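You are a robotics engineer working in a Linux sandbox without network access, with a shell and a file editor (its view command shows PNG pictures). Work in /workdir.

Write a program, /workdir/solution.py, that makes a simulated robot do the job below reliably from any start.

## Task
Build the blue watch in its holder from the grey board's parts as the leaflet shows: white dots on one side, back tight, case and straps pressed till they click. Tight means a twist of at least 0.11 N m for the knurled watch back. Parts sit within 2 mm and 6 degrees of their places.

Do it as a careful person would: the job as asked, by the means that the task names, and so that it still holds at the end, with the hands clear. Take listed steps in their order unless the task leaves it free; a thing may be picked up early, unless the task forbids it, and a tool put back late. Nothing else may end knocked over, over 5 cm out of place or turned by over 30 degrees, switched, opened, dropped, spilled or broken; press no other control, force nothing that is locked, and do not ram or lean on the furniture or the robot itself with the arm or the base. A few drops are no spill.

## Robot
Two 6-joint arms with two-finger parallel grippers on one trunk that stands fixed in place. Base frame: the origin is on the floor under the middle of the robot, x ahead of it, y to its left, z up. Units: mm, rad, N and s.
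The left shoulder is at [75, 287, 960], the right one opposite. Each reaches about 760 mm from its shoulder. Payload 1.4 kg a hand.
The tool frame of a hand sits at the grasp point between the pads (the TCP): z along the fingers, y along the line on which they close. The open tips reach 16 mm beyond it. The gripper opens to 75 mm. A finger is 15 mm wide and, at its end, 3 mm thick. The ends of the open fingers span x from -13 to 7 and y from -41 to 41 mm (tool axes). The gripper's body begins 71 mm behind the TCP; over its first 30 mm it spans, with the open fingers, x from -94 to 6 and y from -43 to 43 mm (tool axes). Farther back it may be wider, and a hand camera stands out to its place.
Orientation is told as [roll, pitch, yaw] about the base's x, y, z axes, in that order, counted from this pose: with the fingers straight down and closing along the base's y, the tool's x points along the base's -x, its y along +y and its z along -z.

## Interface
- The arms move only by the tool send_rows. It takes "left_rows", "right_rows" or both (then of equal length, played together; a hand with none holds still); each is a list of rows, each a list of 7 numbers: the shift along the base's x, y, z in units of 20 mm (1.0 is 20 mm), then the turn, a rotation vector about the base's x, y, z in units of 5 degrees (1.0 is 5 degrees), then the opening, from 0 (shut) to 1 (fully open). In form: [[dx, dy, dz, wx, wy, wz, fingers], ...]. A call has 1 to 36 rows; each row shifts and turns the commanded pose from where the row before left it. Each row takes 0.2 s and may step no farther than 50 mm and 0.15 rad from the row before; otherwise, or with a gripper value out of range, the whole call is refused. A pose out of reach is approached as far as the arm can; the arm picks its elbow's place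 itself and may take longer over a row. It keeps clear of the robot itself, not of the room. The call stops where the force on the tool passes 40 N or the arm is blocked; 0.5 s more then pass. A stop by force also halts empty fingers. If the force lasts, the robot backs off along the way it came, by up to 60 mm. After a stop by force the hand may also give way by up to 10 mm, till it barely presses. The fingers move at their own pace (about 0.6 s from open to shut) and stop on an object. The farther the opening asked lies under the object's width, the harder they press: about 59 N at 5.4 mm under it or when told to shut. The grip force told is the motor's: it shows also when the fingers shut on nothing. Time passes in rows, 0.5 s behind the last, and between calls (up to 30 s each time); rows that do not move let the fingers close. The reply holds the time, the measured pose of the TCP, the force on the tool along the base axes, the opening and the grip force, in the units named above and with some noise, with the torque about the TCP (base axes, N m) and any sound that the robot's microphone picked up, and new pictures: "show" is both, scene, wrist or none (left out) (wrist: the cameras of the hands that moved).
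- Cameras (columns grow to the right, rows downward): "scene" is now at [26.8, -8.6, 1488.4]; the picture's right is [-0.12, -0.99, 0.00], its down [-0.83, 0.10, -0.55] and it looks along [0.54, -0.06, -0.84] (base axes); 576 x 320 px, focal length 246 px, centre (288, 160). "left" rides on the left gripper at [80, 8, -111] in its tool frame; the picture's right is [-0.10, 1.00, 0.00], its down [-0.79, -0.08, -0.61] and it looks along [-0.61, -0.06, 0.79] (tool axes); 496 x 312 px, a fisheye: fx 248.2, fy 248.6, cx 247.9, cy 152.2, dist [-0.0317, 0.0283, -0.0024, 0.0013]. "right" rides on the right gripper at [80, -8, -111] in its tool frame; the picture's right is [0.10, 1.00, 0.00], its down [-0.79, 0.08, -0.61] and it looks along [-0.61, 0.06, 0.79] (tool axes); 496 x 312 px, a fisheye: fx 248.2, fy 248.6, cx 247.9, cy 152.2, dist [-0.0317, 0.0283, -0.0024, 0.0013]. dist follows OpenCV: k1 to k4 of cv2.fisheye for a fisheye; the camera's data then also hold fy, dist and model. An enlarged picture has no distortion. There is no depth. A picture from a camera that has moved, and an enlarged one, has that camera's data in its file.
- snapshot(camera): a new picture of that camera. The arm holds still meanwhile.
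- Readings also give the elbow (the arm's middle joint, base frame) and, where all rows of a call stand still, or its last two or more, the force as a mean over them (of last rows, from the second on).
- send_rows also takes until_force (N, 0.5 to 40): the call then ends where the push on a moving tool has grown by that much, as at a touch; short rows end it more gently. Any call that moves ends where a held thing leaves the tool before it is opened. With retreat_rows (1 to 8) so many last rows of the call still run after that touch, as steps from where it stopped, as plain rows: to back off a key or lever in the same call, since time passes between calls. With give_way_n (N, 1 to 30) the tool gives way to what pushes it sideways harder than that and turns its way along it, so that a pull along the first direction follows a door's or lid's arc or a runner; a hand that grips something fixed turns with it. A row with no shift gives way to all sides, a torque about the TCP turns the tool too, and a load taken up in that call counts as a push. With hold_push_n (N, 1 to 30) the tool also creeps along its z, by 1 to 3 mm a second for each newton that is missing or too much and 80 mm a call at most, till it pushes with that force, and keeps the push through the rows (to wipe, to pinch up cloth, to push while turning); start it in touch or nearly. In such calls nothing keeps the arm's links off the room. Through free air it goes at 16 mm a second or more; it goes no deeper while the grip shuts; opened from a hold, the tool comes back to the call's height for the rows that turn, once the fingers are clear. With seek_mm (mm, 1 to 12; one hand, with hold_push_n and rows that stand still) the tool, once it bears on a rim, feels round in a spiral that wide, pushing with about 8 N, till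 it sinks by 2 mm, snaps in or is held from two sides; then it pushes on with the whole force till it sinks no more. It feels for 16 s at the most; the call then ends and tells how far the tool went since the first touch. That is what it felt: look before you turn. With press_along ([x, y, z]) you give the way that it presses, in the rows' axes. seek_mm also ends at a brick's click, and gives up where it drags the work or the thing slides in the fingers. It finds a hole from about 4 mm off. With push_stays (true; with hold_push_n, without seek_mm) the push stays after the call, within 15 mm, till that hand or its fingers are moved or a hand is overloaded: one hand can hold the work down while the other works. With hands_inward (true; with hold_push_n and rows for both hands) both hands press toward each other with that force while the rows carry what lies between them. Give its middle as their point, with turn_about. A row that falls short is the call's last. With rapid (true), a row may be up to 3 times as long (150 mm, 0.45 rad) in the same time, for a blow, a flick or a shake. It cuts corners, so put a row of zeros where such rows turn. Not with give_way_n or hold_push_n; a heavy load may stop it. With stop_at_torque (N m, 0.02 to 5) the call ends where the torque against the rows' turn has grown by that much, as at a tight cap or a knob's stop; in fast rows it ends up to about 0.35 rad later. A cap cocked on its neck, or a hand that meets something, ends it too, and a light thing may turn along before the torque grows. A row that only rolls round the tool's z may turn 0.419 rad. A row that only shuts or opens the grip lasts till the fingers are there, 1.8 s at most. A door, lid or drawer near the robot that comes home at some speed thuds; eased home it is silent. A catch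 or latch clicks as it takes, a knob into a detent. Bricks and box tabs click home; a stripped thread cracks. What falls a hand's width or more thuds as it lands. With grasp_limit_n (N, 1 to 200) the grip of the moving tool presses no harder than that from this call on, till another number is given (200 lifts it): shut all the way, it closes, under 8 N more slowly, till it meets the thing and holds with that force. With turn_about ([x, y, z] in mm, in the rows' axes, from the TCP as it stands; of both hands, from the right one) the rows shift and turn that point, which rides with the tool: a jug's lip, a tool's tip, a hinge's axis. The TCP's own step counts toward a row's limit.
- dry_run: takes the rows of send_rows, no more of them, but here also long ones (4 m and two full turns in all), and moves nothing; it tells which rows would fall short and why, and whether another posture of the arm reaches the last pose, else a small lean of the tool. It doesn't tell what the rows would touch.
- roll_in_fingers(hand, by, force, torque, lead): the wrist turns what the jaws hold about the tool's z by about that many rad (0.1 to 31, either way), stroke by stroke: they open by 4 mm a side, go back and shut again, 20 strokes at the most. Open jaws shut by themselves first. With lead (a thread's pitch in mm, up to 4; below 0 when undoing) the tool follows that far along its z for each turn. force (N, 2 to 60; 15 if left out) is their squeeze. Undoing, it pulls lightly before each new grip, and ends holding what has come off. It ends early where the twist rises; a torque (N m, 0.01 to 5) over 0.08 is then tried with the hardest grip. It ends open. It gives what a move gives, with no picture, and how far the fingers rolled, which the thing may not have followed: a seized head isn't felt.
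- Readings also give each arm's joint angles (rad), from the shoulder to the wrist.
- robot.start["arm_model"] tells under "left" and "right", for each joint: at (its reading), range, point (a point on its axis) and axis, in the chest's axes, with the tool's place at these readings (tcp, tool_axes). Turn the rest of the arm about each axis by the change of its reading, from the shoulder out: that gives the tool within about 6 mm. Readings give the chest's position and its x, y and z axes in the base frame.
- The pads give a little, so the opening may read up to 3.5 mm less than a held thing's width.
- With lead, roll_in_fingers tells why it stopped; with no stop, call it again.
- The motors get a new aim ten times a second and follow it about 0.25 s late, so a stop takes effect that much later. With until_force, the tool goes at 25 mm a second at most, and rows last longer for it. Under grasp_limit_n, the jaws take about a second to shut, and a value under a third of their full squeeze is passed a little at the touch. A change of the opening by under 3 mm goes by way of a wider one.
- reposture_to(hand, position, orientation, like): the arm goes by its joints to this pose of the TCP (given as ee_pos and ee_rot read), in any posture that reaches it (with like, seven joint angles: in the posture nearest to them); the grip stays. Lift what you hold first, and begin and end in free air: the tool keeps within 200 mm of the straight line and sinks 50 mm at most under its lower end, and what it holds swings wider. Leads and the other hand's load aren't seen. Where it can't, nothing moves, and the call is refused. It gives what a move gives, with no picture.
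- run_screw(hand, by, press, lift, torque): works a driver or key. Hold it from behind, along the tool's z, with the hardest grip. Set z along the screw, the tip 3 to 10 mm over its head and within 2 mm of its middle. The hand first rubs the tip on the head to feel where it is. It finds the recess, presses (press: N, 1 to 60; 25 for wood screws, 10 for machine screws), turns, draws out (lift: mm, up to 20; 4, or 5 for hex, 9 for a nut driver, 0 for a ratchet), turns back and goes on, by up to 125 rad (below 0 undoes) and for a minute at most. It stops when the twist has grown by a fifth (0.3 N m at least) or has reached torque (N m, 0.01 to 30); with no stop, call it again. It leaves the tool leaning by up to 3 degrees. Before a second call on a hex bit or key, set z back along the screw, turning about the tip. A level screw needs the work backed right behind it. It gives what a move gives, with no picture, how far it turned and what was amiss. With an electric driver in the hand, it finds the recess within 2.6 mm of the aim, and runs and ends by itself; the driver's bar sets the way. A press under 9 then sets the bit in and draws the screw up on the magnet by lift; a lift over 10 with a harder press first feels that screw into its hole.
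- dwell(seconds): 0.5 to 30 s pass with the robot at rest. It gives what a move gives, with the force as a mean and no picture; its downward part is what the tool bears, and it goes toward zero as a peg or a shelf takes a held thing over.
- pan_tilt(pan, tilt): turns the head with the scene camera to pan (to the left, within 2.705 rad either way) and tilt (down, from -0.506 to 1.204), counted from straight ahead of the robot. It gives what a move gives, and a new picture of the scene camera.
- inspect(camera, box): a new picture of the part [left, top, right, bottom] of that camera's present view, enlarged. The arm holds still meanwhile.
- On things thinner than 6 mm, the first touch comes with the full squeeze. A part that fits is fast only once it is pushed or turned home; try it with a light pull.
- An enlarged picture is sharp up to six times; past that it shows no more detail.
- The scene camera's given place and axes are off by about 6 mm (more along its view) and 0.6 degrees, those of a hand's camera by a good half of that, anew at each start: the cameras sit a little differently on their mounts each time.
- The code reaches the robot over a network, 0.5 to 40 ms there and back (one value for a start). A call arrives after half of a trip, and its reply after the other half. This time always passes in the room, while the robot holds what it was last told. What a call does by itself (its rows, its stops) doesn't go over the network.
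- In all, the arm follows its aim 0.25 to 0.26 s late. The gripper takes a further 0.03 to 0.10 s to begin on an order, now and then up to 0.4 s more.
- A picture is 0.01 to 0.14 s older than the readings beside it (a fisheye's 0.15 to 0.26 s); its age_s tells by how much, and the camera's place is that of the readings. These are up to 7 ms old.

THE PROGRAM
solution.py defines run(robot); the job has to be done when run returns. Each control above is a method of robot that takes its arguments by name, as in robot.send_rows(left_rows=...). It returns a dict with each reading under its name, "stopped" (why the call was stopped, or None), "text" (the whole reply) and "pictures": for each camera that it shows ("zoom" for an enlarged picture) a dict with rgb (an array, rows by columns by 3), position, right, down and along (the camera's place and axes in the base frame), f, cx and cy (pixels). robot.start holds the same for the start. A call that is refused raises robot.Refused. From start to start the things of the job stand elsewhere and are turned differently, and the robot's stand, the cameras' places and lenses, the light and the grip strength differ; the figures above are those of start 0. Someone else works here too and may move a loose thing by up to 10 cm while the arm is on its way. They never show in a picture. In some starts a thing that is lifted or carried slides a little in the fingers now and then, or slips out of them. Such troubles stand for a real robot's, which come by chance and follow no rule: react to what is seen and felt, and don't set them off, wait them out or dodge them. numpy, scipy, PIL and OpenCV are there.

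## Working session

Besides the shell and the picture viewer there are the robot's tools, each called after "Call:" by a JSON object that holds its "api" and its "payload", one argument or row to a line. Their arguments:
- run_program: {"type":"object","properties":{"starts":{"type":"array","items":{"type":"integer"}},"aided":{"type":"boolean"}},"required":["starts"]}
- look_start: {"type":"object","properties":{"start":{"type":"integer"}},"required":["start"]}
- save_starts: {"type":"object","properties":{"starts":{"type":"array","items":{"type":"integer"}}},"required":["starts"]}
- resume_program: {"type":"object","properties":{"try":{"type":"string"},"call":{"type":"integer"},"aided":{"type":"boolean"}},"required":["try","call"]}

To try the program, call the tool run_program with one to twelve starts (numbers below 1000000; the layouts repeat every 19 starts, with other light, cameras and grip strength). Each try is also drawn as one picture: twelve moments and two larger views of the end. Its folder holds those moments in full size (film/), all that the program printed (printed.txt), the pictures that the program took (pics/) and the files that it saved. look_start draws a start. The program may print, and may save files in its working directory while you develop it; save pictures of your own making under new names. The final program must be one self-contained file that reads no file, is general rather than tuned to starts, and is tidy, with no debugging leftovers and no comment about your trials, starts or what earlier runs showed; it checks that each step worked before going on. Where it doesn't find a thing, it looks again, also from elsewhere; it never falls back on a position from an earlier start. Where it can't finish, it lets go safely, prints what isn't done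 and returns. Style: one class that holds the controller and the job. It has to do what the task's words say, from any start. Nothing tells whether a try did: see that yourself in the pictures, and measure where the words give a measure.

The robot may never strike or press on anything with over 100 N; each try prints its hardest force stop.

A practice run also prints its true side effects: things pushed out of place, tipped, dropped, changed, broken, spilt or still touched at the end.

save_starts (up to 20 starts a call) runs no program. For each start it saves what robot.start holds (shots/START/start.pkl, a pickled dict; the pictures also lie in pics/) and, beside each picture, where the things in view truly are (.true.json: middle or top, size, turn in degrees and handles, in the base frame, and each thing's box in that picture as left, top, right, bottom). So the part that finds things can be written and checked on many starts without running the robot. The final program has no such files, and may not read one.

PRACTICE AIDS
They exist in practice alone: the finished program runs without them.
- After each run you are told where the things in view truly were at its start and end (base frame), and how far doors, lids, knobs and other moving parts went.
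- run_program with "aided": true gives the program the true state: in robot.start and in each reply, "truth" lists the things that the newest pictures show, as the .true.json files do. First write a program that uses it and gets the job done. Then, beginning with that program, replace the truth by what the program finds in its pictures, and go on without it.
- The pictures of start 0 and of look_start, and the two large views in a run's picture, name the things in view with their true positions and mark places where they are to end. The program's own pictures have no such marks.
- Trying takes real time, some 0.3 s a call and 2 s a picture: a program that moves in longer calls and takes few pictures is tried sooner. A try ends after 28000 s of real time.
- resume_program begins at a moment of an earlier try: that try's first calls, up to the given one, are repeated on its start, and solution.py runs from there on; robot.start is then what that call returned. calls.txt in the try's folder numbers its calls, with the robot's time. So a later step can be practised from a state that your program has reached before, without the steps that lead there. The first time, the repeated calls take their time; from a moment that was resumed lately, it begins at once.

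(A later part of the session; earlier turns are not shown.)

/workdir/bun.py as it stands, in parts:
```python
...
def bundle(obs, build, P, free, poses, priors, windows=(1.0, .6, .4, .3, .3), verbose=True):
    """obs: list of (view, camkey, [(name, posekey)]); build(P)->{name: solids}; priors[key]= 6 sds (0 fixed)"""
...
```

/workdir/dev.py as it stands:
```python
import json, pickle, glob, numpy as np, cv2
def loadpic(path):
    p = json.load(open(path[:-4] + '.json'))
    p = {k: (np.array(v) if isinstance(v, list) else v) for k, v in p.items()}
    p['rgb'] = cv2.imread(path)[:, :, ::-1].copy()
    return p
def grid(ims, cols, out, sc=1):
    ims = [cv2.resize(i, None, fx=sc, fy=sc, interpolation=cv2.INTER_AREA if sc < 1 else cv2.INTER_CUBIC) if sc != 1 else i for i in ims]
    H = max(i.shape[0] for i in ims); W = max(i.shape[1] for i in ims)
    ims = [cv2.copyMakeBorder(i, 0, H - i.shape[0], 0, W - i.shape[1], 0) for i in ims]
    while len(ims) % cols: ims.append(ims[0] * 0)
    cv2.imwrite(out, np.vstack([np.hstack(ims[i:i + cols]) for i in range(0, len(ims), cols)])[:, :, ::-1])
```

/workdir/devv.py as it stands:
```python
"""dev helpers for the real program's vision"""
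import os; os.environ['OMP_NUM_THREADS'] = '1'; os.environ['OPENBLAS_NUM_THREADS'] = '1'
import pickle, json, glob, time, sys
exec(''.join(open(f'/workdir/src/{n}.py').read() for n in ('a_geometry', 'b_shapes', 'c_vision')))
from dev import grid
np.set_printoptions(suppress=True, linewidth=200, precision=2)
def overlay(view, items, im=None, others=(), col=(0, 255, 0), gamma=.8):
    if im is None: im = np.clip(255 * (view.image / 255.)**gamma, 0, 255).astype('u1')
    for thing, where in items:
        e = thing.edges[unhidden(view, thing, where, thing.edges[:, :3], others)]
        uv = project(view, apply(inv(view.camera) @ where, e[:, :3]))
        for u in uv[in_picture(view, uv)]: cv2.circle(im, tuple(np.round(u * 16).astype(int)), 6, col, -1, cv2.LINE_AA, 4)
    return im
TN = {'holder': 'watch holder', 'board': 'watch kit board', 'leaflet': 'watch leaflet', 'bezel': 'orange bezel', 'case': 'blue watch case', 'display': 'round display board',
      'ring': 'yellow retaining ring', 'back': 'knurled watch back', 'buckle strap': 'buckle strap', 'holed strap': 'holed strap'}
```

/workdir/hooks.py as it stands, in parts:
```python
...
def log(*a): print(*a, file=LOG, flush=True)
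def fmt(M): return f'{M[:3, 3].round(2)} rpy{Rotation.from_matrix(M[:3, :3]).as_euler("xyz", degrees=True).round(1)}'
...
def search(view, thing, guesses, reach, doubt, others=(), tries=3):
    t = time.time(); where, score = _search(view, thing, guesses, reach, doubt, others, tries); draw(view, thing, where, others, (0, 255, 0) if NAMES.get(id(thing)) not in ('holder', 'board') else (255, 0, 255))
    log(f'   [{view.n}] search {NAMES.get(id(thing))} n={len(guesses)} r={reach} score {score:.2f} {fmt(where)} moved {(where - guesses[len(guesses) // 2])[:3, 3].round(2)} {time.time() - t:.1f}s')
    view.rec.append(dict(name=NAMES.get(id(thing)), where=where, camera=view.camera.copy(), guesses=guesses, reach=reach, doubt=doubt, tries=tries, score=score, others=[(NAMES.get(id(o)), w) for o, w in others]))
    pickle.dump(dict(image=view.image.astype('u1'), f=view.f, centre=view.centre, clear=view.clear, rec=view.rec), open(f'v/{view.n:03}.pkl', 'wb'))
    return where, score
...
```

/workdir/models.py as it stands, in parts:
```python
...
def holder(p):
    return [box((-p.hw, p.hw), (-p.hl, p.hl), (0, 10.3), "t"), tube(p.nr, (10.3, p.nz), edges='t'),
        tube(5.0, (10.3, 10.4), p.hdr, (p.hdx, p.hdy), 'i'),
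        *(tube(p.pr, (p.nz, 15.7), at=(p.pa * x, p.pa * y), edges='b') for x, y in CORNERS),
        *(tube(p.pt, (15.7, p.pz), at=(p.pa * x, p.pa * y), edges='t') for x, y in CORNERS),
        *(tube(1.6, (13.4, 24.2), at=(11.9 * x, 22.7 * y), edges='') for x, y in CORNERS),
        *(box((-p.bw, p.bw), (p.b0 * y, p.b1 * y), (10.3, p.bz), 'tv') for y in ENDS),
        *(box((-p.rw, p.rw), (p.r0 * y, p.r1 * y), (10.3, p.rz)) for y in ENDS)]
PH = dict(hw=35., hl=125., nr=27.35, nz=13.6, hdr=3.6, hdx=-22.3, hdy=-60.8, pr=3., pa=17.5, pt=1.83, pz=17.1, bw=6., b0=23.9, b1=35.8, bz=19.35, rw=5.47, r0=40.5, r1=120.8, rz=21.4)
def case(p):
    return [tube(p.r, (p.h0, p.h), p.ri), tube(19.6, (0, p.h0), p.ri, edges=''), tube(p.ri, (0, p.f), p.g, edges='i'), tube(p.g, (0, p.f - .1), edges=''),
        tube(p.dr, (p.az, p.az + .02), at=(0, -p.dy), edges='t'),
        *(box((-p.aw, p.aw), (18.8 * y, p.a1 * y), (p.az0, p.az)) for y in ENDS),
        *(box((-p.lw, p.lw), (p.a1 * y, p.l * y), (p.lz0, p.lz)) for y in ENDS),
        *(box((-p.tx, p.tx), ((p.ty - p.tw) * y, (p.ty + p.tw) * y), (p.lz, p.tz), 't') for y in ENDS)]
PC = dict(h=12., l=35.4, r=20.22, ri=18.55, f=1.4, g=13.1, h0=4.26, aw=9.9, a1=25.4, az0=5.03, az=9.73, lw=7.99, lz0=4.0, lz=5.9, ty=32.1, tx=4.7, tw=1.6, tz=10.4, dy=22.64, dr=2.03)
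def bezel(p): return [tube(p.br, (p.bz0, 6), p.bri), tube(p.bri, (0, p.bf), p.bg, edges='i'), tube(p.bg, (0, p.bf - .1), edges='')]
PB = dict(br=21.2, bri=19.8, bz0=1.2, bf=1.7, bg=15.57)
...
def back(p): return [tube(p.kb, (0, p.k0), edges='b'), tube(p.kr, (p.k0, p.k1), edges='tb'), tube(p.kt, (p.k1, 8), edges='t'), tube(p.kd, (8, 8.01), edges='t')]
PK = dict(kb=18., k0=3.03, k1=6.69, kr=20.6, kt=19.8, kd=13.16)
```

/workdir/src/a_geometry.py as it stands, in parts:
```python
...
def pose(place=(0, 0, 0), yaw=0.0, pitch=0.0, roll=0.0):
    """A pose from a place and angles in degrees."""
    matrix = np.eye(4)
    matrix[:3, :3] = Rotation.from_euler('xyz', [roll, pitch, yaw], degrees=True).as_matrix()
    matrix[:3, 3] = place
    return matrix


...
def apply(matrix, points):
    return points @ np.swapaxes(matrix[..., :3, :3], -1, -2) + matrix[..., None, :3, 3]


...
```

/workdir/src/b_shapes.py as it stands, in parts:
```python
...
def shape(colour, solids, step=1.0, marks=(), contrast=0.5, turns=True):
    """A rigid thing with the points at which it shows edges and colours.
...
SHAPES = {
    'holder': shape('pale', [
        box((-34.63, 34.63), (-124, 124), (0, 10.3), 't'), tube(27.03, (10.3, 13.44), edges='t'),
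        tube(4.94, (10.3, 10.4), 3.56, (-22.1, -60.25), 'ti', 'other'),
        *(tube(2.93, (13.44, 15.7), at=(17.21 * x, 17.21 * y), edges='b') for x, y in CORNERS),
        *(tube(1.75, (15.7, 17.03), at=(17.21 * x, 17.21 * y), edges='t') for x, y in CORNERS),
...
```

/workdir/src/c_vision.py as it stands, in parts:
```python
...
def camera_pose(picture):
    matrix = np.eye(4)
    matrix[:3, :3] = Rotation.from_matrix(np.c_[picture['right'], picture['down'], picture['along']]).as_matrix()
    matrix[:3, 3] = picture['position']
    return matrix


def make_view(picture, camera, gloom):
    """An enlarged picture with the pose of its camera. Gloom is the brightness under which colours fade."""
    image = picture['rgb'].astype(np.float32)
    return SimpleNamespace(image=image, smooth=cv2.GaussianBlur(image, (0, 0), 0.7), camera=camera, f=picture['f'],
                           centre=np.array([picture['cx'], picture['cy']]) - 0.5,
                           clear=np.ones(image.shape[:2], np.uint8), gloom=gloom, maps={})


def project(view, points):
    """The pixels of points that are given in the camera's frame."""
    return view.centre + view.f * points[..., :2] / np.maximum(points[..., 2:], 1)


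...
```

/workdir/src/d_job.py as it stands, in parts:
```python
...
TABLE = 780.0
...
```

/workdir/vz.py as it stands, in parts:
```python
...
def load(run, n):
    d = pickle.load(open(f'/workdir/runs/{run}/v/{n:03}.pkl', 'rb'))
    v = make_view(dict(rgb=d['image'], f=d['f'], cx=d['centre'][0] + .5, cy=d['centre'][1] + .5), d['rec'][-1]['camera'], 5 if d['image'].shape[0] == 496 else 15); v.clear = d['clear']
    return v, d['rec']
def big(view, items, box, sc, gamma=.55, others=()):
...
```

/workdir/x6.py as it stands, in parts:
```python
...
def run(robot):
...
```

View /tmp/m.png

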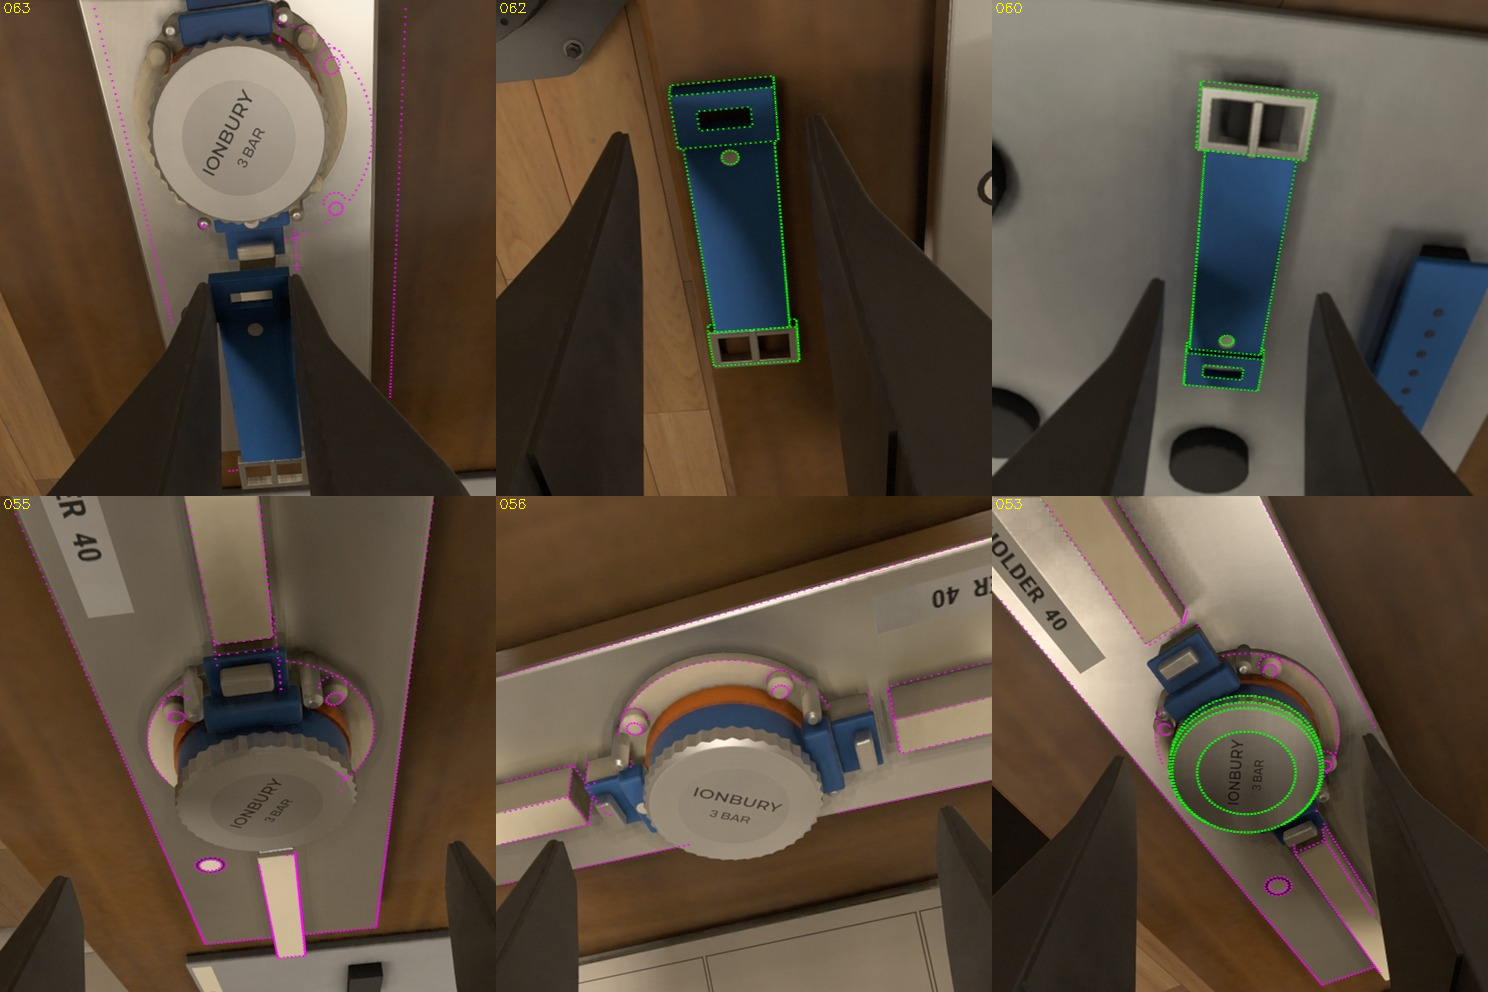

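```bash
cd /workdir && grep -E "shot" runs/028_start2/dev.txt | tr '\n' ' '; cat > t3.py <<'EOF'
from models import *
P={**PH,**PC,**PK,**PB}
def build(P): p=SimpleNamespace(**P); return dict(holder=holder(p),case=case(p),back=back(p),bezel=bezel(p))
obs=[];poses={'H':np.eye(4),'B':pose((0,0,13.05))};pri={'H':[0]*6}
def add(run,n,items):
    v,rec=load(run,n); r=[r for r in rec if r['name']=='holder'][-1]; k=f'c{run[:3]}_{n}'; poses[k]=inv(r['where'])@r['camera']; obs.append((v,k,items)); return rec,r
import re
L=open('runs/028_start2/dev.txt').read()
for tag,z in (('back',25.5),('screwed',24)):
    poses['C'+tag]=pose((0,0,15.18)); poses['K'+tag]=pose((0,0,z)); pri['K'+tag]=[9,9,9,9,9,0]
    for n in re.findall(r'\[(\d+)\] shot '+tag,L): add('028_start2',int(n),[('holder','H'),('case','C'+tag),('back','K'+tag)])
bundle(obs,build,P,[],poses,pri,windows=(2,1.5,1,.6))
for k in poses:
    if k[0] in 'CK': print(k,fmt(poses[k]))
T=bundle(obs,build,P,['k0','k1','kr','kt','kd'],poses,pri,windows=(1.2,.8,.6,.4,.3,.3))
for k in poses:
    if k[0] in 'CK': print(k,fmt(poses[k]))
ims=[big(v,[(T[a],poses[b]) for a,b in items[-2:]],box,3) for (v,k,items),box in zip([obs[2],obs[7]],[(120,150,370,390),(120,150,370,390)])]
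cv2.imwrite('/tmp/m.png', np.hstack(ims)[:, :, ::-1])
EOF
python3 t3.py
```

```text
   [44] shot back    [45] shot back    [46] shot back    [47] shot back    [48] shot back    [54] shot screwed    [55] shot screwed    [56] shot screwed    [57] shot screwed    [58] shot screwed rms 0.286 inl 0.412 
Cback [-0.04  1.06 15.12] rpy[ 0.2 -0.1 -0.3]
Kback [-0.15  1.25 25.06] rpy[0.5 0.3 0. ]
Cscrewed [ 0.15  0.79 15.05] rpy[0.1 0.  0.8]
Kscrewed [-0.02  0.95 23.96] rpy[0.4 0.4 0. ]
rms 0.26 inl 0.44 k0=3.56(5) k1=7.09(3) kr=20.68(2) kt=19.52(2) kd=12.95(2)
Cback [-0.08  1.06 15.14] rpy[ 0.1 -0.1 -0.2]
Kback [-0.06  1.04 24.81] rpy[-0.1 -0.2 -0. ]
Cscrewed [ 0.1   0.76 15.09] rpy[-0.   0.   0.8]
Kscrewed [ 0.12  0.77 23.71] rpy[-0.1 -0.2  0. ]
```

View /tmp/m.png

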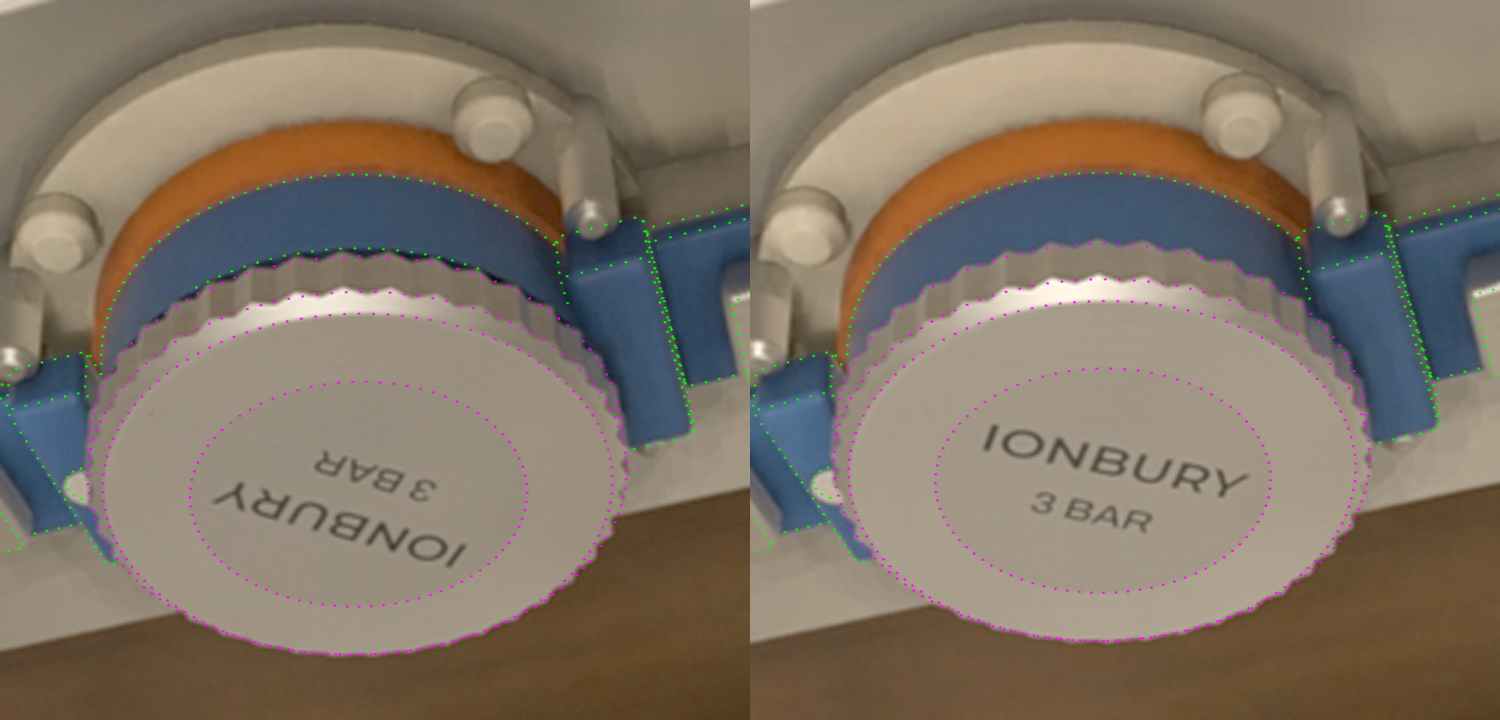

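```bash
cd /workdir
python3 - <<'EOF'
import json,glob
for s in range(19):
    f=sorted(glob.glob(f'shots/{s}/**/*scene*.true.json',recursive=True))[0]; d=json.load(open(f))
    d=d if isinstance(d,list) else d.get('things',d)
    g={t['name']:t for t in d}
    def p(n): t=g.get(n); return (tuple(int(x) for x in t.get('middle',t.get('top'))), [v for k,v in t.items() if 'turn' in k][0]) if t else None
    print(s,p('watch holder'),p('watch kit board'),p('blue watch case'))
EOF
```

```text
Traceback (most recent call last):
  File "<stdin>", line 7, in <module>
  File "<stdin>", line 6, in p
TypeError: 'NoneType' object is not iterable
```

```bash
cd /workdir && head -c 500 shots/0/pics/*scene*.true.json; python3 - <<'EOF'
import json,glob
for s in range(19):
    f=sorted(glob.glob(f'shots/{s}/**/*scene*.true.json',recursive=True))[0]; d=json.load(open(f))
    d=d if isinstance(d,list) else d.get('things',d)
    g={t['name']:t for t in d}
    def p(n):
        t=g.get(n)
        return (tuple(int(x) for x in [v for k,v in t.items() if 'middle' in k][0]), [v for k,v in t.items() if 'turn' in k][0]) if t else None
    print(s,p('watch holder'),p('watch kit board'),p('blue watch case'))
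EOF
```

```text
{"time_s": 0.0, "things": [{"name": "orange bezel", "centre": [578.0, -78.0, 797.0], "size": [42.0, 42.0, 6.0], "yaw": -100.0, "tilt": 0, "foot_top_z": [794.0, 800.0], "box": [280, 127, 292, 137]}, {"name": "round display board", "centre": [549.0, -245.0, 798.0], "size": [35.0, 35.0, 8.0], "yaw": -100.0, "tilt": 0, "foot_top_z": [794.0, 802.0], "box": [329, 130, 338, 138]}, {"name": "blue watch case", "centre": [421.0, -99.0, 792.0], "size": [71.0, 40.0, 12.0], "yaw": 133.0, "tilt": 18, "foot_toTraceback (most recent call last):
  File "<stdin>", line 9, in <module>
  File "<stdin>", line 8, in p
IndexError: list index out of range
```

```bash
cd /workdir && python3 - <<'EOF'
import json,glob
S={}
for s in range(19):
    f=sorted(glob.glob(f'shots/{s}/**/*scene*.true.json',recursive=True))[0]; d=json.load(open(f))['things']
    g={t['name']:t for t in d}; S.update({k:(t['size'],t['foot_top_z']) for k,t in g.items()})
    def p(n):
        t=g.get(n)
        return (*(int(x) for x in t['centre']), int(t['yaw']), t['tilt']) if t else None
    print(s,p('watch holder'),p('watch kit board'),p('blue watch case'))
print({k:v for k,v in S.items() if any(w in k for w in ('strap','watch','ring','bezel','display'))})
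EOF
```

```text
0 (460, 160, 793, -90, 0) (509, -152, 787, -100, 0) (421, -99, 792, 133, 18)
1 (410, 160, 793, -90, 0) (457, -121, 787, -89, 0) (405, -383, 786, -21, 0)
2 (410, 160, 793, -90, 0) (455, -125, 787, -90, 0) (477, -375, 786, -160, 0)
3 (460, 160, 793, -90, 0) (501, -183, 787, -95, 0) (458, -87, 795, 5, 10)
4 (410, 210, 793, -90, 0) (454, -135, 787, -80, 0) (362, -53, 792, 144, 0)
5 (460, 110, 793, -90, 0) (501, -233, 787, -90, 0) (414, -341, 792, 103, 0)
6 (410, 60, 793, -90, 0) (474, -222, 787, -90, 0) (463, -427, 786, 135, 0)
7 (460, 110, 793, -90, 0) (499, -180, 787, -91, 0) (570, -437, 786, 37, 0)
8 (460, 210, 793, -90, 0) (496, -64, 787, -90, 0) (545, -248, 786, 56, 0)
9 (460, 110, 793, -90, 0) (517, -215, 787, -85, 0) (421, -284, 791, 58, 15)
10 (410, 110, 793, -90, 0) (459, -234, 787, -89, 0) (356, -219, 791, -62, 14)
11 (460, 160, 793, -90, 0) (504, -131, 787, -87, 0) (425, -365, 786, -121, 0)
12 (460, 10, 793, -90, 0) (507, -270, 787, -88, 0) (602, -545, 786, -176, 0)
13 (460, 160, 793, -90, 0) (490, -160, 787, -94, 0) (402, -269, 792, 48, 0)
14 (410, 210, 793, -90, 0) (455, -75, 787, -90, 0) (341, -116, 787, 99, 3)
15 (410, 60, 793, -90, 0) (459, -224, 787, -84, 0) (507, -505, 786, 148, 0)Traceback (most recent call last):
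  File "<stdin>", line 5, in <module>
KeyError: 'size'
```

```bash
cd /workdir && cat > t4.py <<'EOF'
from vz import *
v,rec=load('028_start2',61); im=big(v,[],(0,0,496,496),1.6)
for x in range(280,381,10):
    p=project(v,apply(inv(v.camera),np.c_[np.full(30,x),np.linspace(20,170,30),np.full(30,rec[-1]['where'][2,3])]))*1.6
    for u in p: cv2.circle(im,tuple(u.astype(int)),1,(0,255,0),-1)
    cv2.putText(im,str(x),tuple(p[22].astype(int)),0,.4,(255,255,0))
cv2.imwrite('/tmp/m.png',im[:,:,::-1]); print(rec[-1]['where'][:3,3])
EOF
python3 t4.py
```

```text
[334.8  114.42 783.17]
```

View /tmp/m.png

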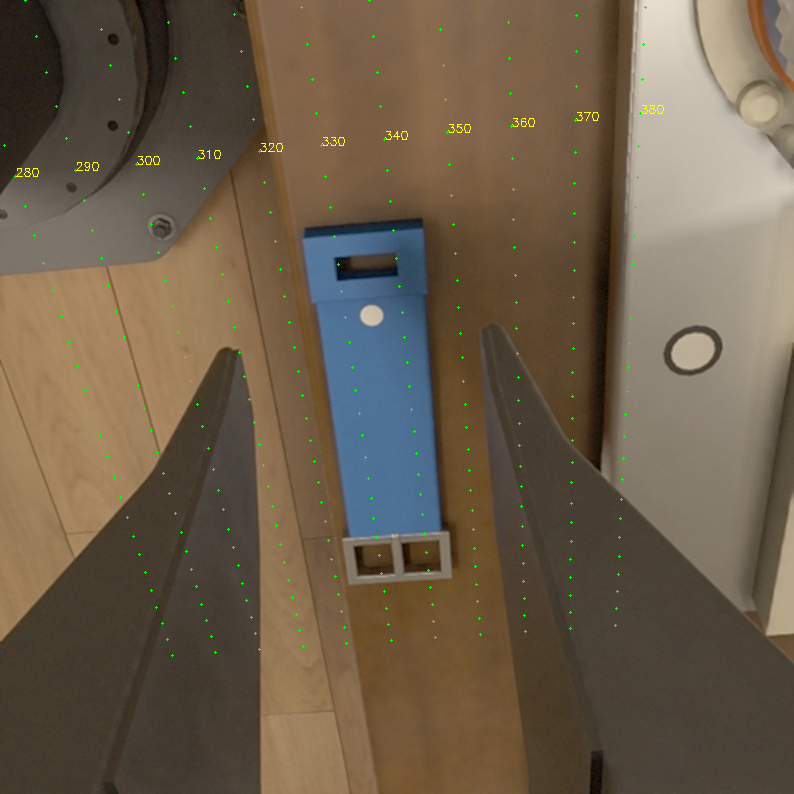

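```bash
cd /workdir && cat > t5.py <<'EOF'
from devv import *
ims=[]
for s in (0,1,3,4,5,6):
    L=pickle.load(open(f'runs/015_start{s}/log.pkl','rb'))
    e=[e for e in L if e.get('tag')=='wide'][0]; pic=e['pic']; v=make_view(pic,camera_pose(pic),15)
    f=sorted(glob.glob(f'shots/{s}/**/*scene*.true.json',recursive=True))[0]; g={t['name']:t for t in json.load(open(f))['things']}
    c=np.array(g['watch holder']['centre']); H,sc=search(v,SHAPES['holder'],[pose((c[0],c[1],781.7))],20,(10,10,.3,.2,.2,10))
    im=overlay(v,[]); 
    for dx,col in ((-90,(0,255,0)),):
        p=project(v,apply(inv(v.camera)@H,np.c_[np.full(20,dx),np.linspace(-600,200,20),np.full(20,-1.7)]))
        for u in p: cv2.circle(im,tuple(u.astype(int)),1,col,-1)
    y=int(p[10,1]); ims.append(cv2.resize(im[max(y-90,0):max(y-90,0)+125],None,fx=1.3,fy=1.3)); print(s,H[:3,3],sc,im.shape)
h=min(i.shape[0] for i in ims)
cv2.imwrite('/tmp/m.png',np.vstack([np.hstack([a[:h],b[:h]]) for a,b in zip(ims[::2],ims[1::2])])[:,:,::-1])
EOF
python3 t5.py
```

```text
0 [472.14 170.75 781.82] 1.8697808161377907 (320, 576, 3)
1 [406.02 154.7  781.87] 1.7084995824843645 (320, 576, 3)
3 [455.57 162.35 781.87] 1.8791290298104286 (320, 576, 3)
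4 [413.66 210.08 781.88] 1.8506049141287804 (320, 576, 3)
5 [462.21 118.33 781.78] 1.8330300338566303 (320, 576, 3)
6 [407.63  57.09 781.86] 1.6813107840716839 (320, 576, 3)
```

View /tmp/m.png

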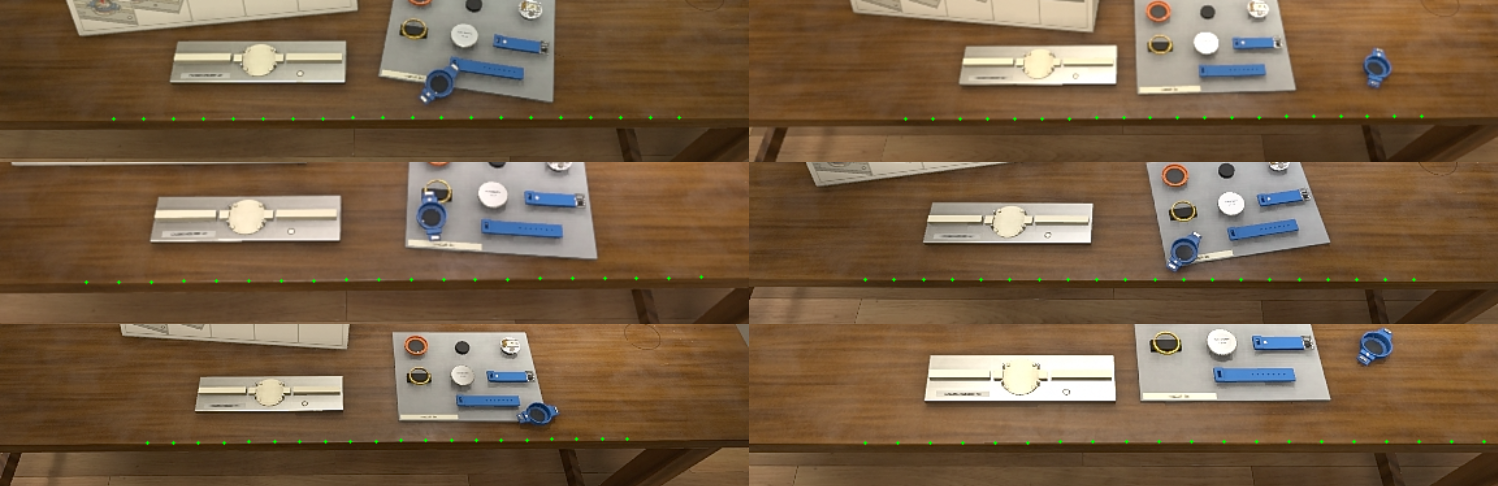

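```bash
cd /workdir
grep -A3 "^measure" runs/028_start2/dev.txt | grep search | cut -c1-110
```

```text
   [10] search holder n=1 r=5 score 2.20 [411.18 161.22 780.57] rpy[-0.  -0.1 -0.1] moved [0.41 0.8  0.86] 0.3
   [10] search bezel n=1 r=1.5 score 1.65 [410.35 160.38 793.31] rpy[ 0.1  0.1 -0.1] moved [-0.43 -0.04  0.16]
   [10] search bezel n=27 r=6 score 1.49 [410.12 162.68 795.36] rpy[ 0.5  1.3 -0.1] moved [-0.65  2.26 -2.78] 
   [18] search holder n=1 r=5 score 2.18 [410.62 160.94 780.19] rpy[ 0.   0.2 -0.1] moved [-0.16  0.53  0.48] 
   [18] search case n=1 r=1.5 score 1.77 [410.91 160.78 796.16] rpy[0.3 0.7 0.4] moved [0.14 0.36 1.27] 0.3s
   [18] search case n=27 r=6 score 1.76 [410.91 160.91 796.39] rpy[0.5 0.8 0.4] moved [ 0.14  0.5  -3.5 ] 1.8s
   [21] search holder n=1 r=5 score 2.14 [410.63 159.56 780.62] rpy[-0.  -0.1 -0.4] moved [-0.14 -0.85  0.91] 
   [21] search case n=1 r=1.5 score 1.73 [410.99 160.95 794.93] rpy[0.3 0.9 0.3] moved [0.22 0.53 0.04] 0.4s
   [21] search case n=27 r=6 score 1.73 [410.98 161.   795.02] rpy[0.4 1.  0.3] moved [ 0.21  0.59 -4.87] 1.8s
   [30] search holder n=1 r=5 score 2.20 [410.55 161.01 780.34] rpy[-0.   0.1 -0.3] moved [-0.23  0.59  0.63] 
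   [30] search display n=1 r=1.5 score 1.50 [410.93 159.28 795.82] rpy[0.4 0.2 1. ] moved [ 0.16 -1.13 -0.09] 
   [30] search display n=27 r=6 score 1.56 [411.37 162.37 799.69] rpy[5.4 4.3 1. ] moved [ 0.6   1.95 -1.22] 2
   [36] search holder n=1 r=5 score 2.18 [410.71 160.53 780.41] rpy[-0.  -0.  -0.3] moved [-0.07  0.12  0.7 ] 
   [36] search ring n=1 r=1.5 score 1.26 [411.23 159.95 800.13] rpy[ 0.5  0.4 -0.2] moved [ 0.46 -0.46  0.22] 
   [36] search ring n=27 r=6 score 1.54 [410.79 161.58 802.18] rpy[4.1 4.1 0.3] moved [ 0.02  1.16 -2.73] 1.0s
   [43] search holder n=1 r=5 score 2.25 [411.02 160.51 780.34] rpy[ 0.  -0.1 -0.1] moved [0.25 0.09 0.63] 0.5
   [43] search back n=1 r=1.5 score 1.39 [410.65 160.19 804.53] rpy[ 0.4  0.  -0.1] moved [-0.12 -0.22 -0.28] 
   [43] search back n=27 r=6 score 1.31 [410.61 161.8  806.65] rpy[-1.2  0.8 -0.2] moved [-0.17  1.38 -3.16] 1
   [49] search holder n=1 r=5 score 2.21 [410.11 157.83 780.05] rpy[-0.2 -0.1 -0.4] moved [-0.67 -2.59  0.34] 
   [49] search back n=1 r=1.5 score 1.54 [410.9  160.68 805.04] rpy[-0.2 -0.  -0.1] moved [0.12 0.26 0.23] 0.1
   [49] search back n=27 r=6 score 1.53 [410.94 161.02 805.61] rpy[ 0.2 -0.2 -0.1] moved [ 0.17  0.6  -4.2 ] 1
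   [50] search holder n=1 r=5 score 2.01 [411.09 160.92 779.52] rpy[ 0.1 -0.  -0.2] moved [ 0.31  0.5  -0.19] 
   [50] search back n=1 r=1.5 score 1.54 [411.03 161.07 804.78] rpy[ 0.3 -0.  -0.1] moved [ 0.25  0.66 -0.03] 
   [50] search back n=27 r=6 score 1.53 [411.01 161.93 805.94] rpy[ 1.3 -0.3 -0.2] moved [ 0.23  1.51 -3.87] 1
   [51] search holder n=1 r=5 score 2.18 [410.73 160.54 780.47] rpy[ 0.2  0.5 -0.1] moved [-0.05  0.13  0.76] 
   [51] search back n=1 r=1.5 score 1.59 [410.59 161.23 804.68] rpy[ 0.3  1.  -0.1] moved [-0.19  0.82 -0.13] 
   [51] search back n=27 r=6 score 1.59 [410.48 161.57 805.13] rpy[ 0.7  1.7 -0.1] moved [-0.29  1.15 -4.68] 1
   [52] search holder n=1 r=5 score 2.17 [410.49 161.31 779.24] rpy[ 0.   0.1 -0. ] moved [-0.29  0.9  -0.47] 
   [52] search back n=1 r=1.5 score 1.56 [410.92 161.45 804.78] rpy[ 0.2  0.  -0.1] moved [ 0.14  1.04 -0.03] 
   [52] search back n=27 r=6 score 1.56 [410.34 161.93 805.28] rpy[ 1.1  1.9 -0.1] moved [-0.43  1.52 -4.53] 1
   [53] search holder n=1 r=5 score 2.04 [410.53 157.72 777.91] rpy[-0.6  0.3 -0. ] moved [-0.25 -2.7  -1.8 ] 
   [53] search back n=1 r=1.5 score 1.67 [411.03 161.19 805.52] rpy[-0.1  0.2 -0.1] moved [0.25 0.77 0.71] 0.2
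   [53] search back n=27 r=6 score 1.66 [411.36 161.83 806.63] rpy[ 0.7 -0.1 -0.1] moved [ 0.58  1.42 -3.18] 1
```

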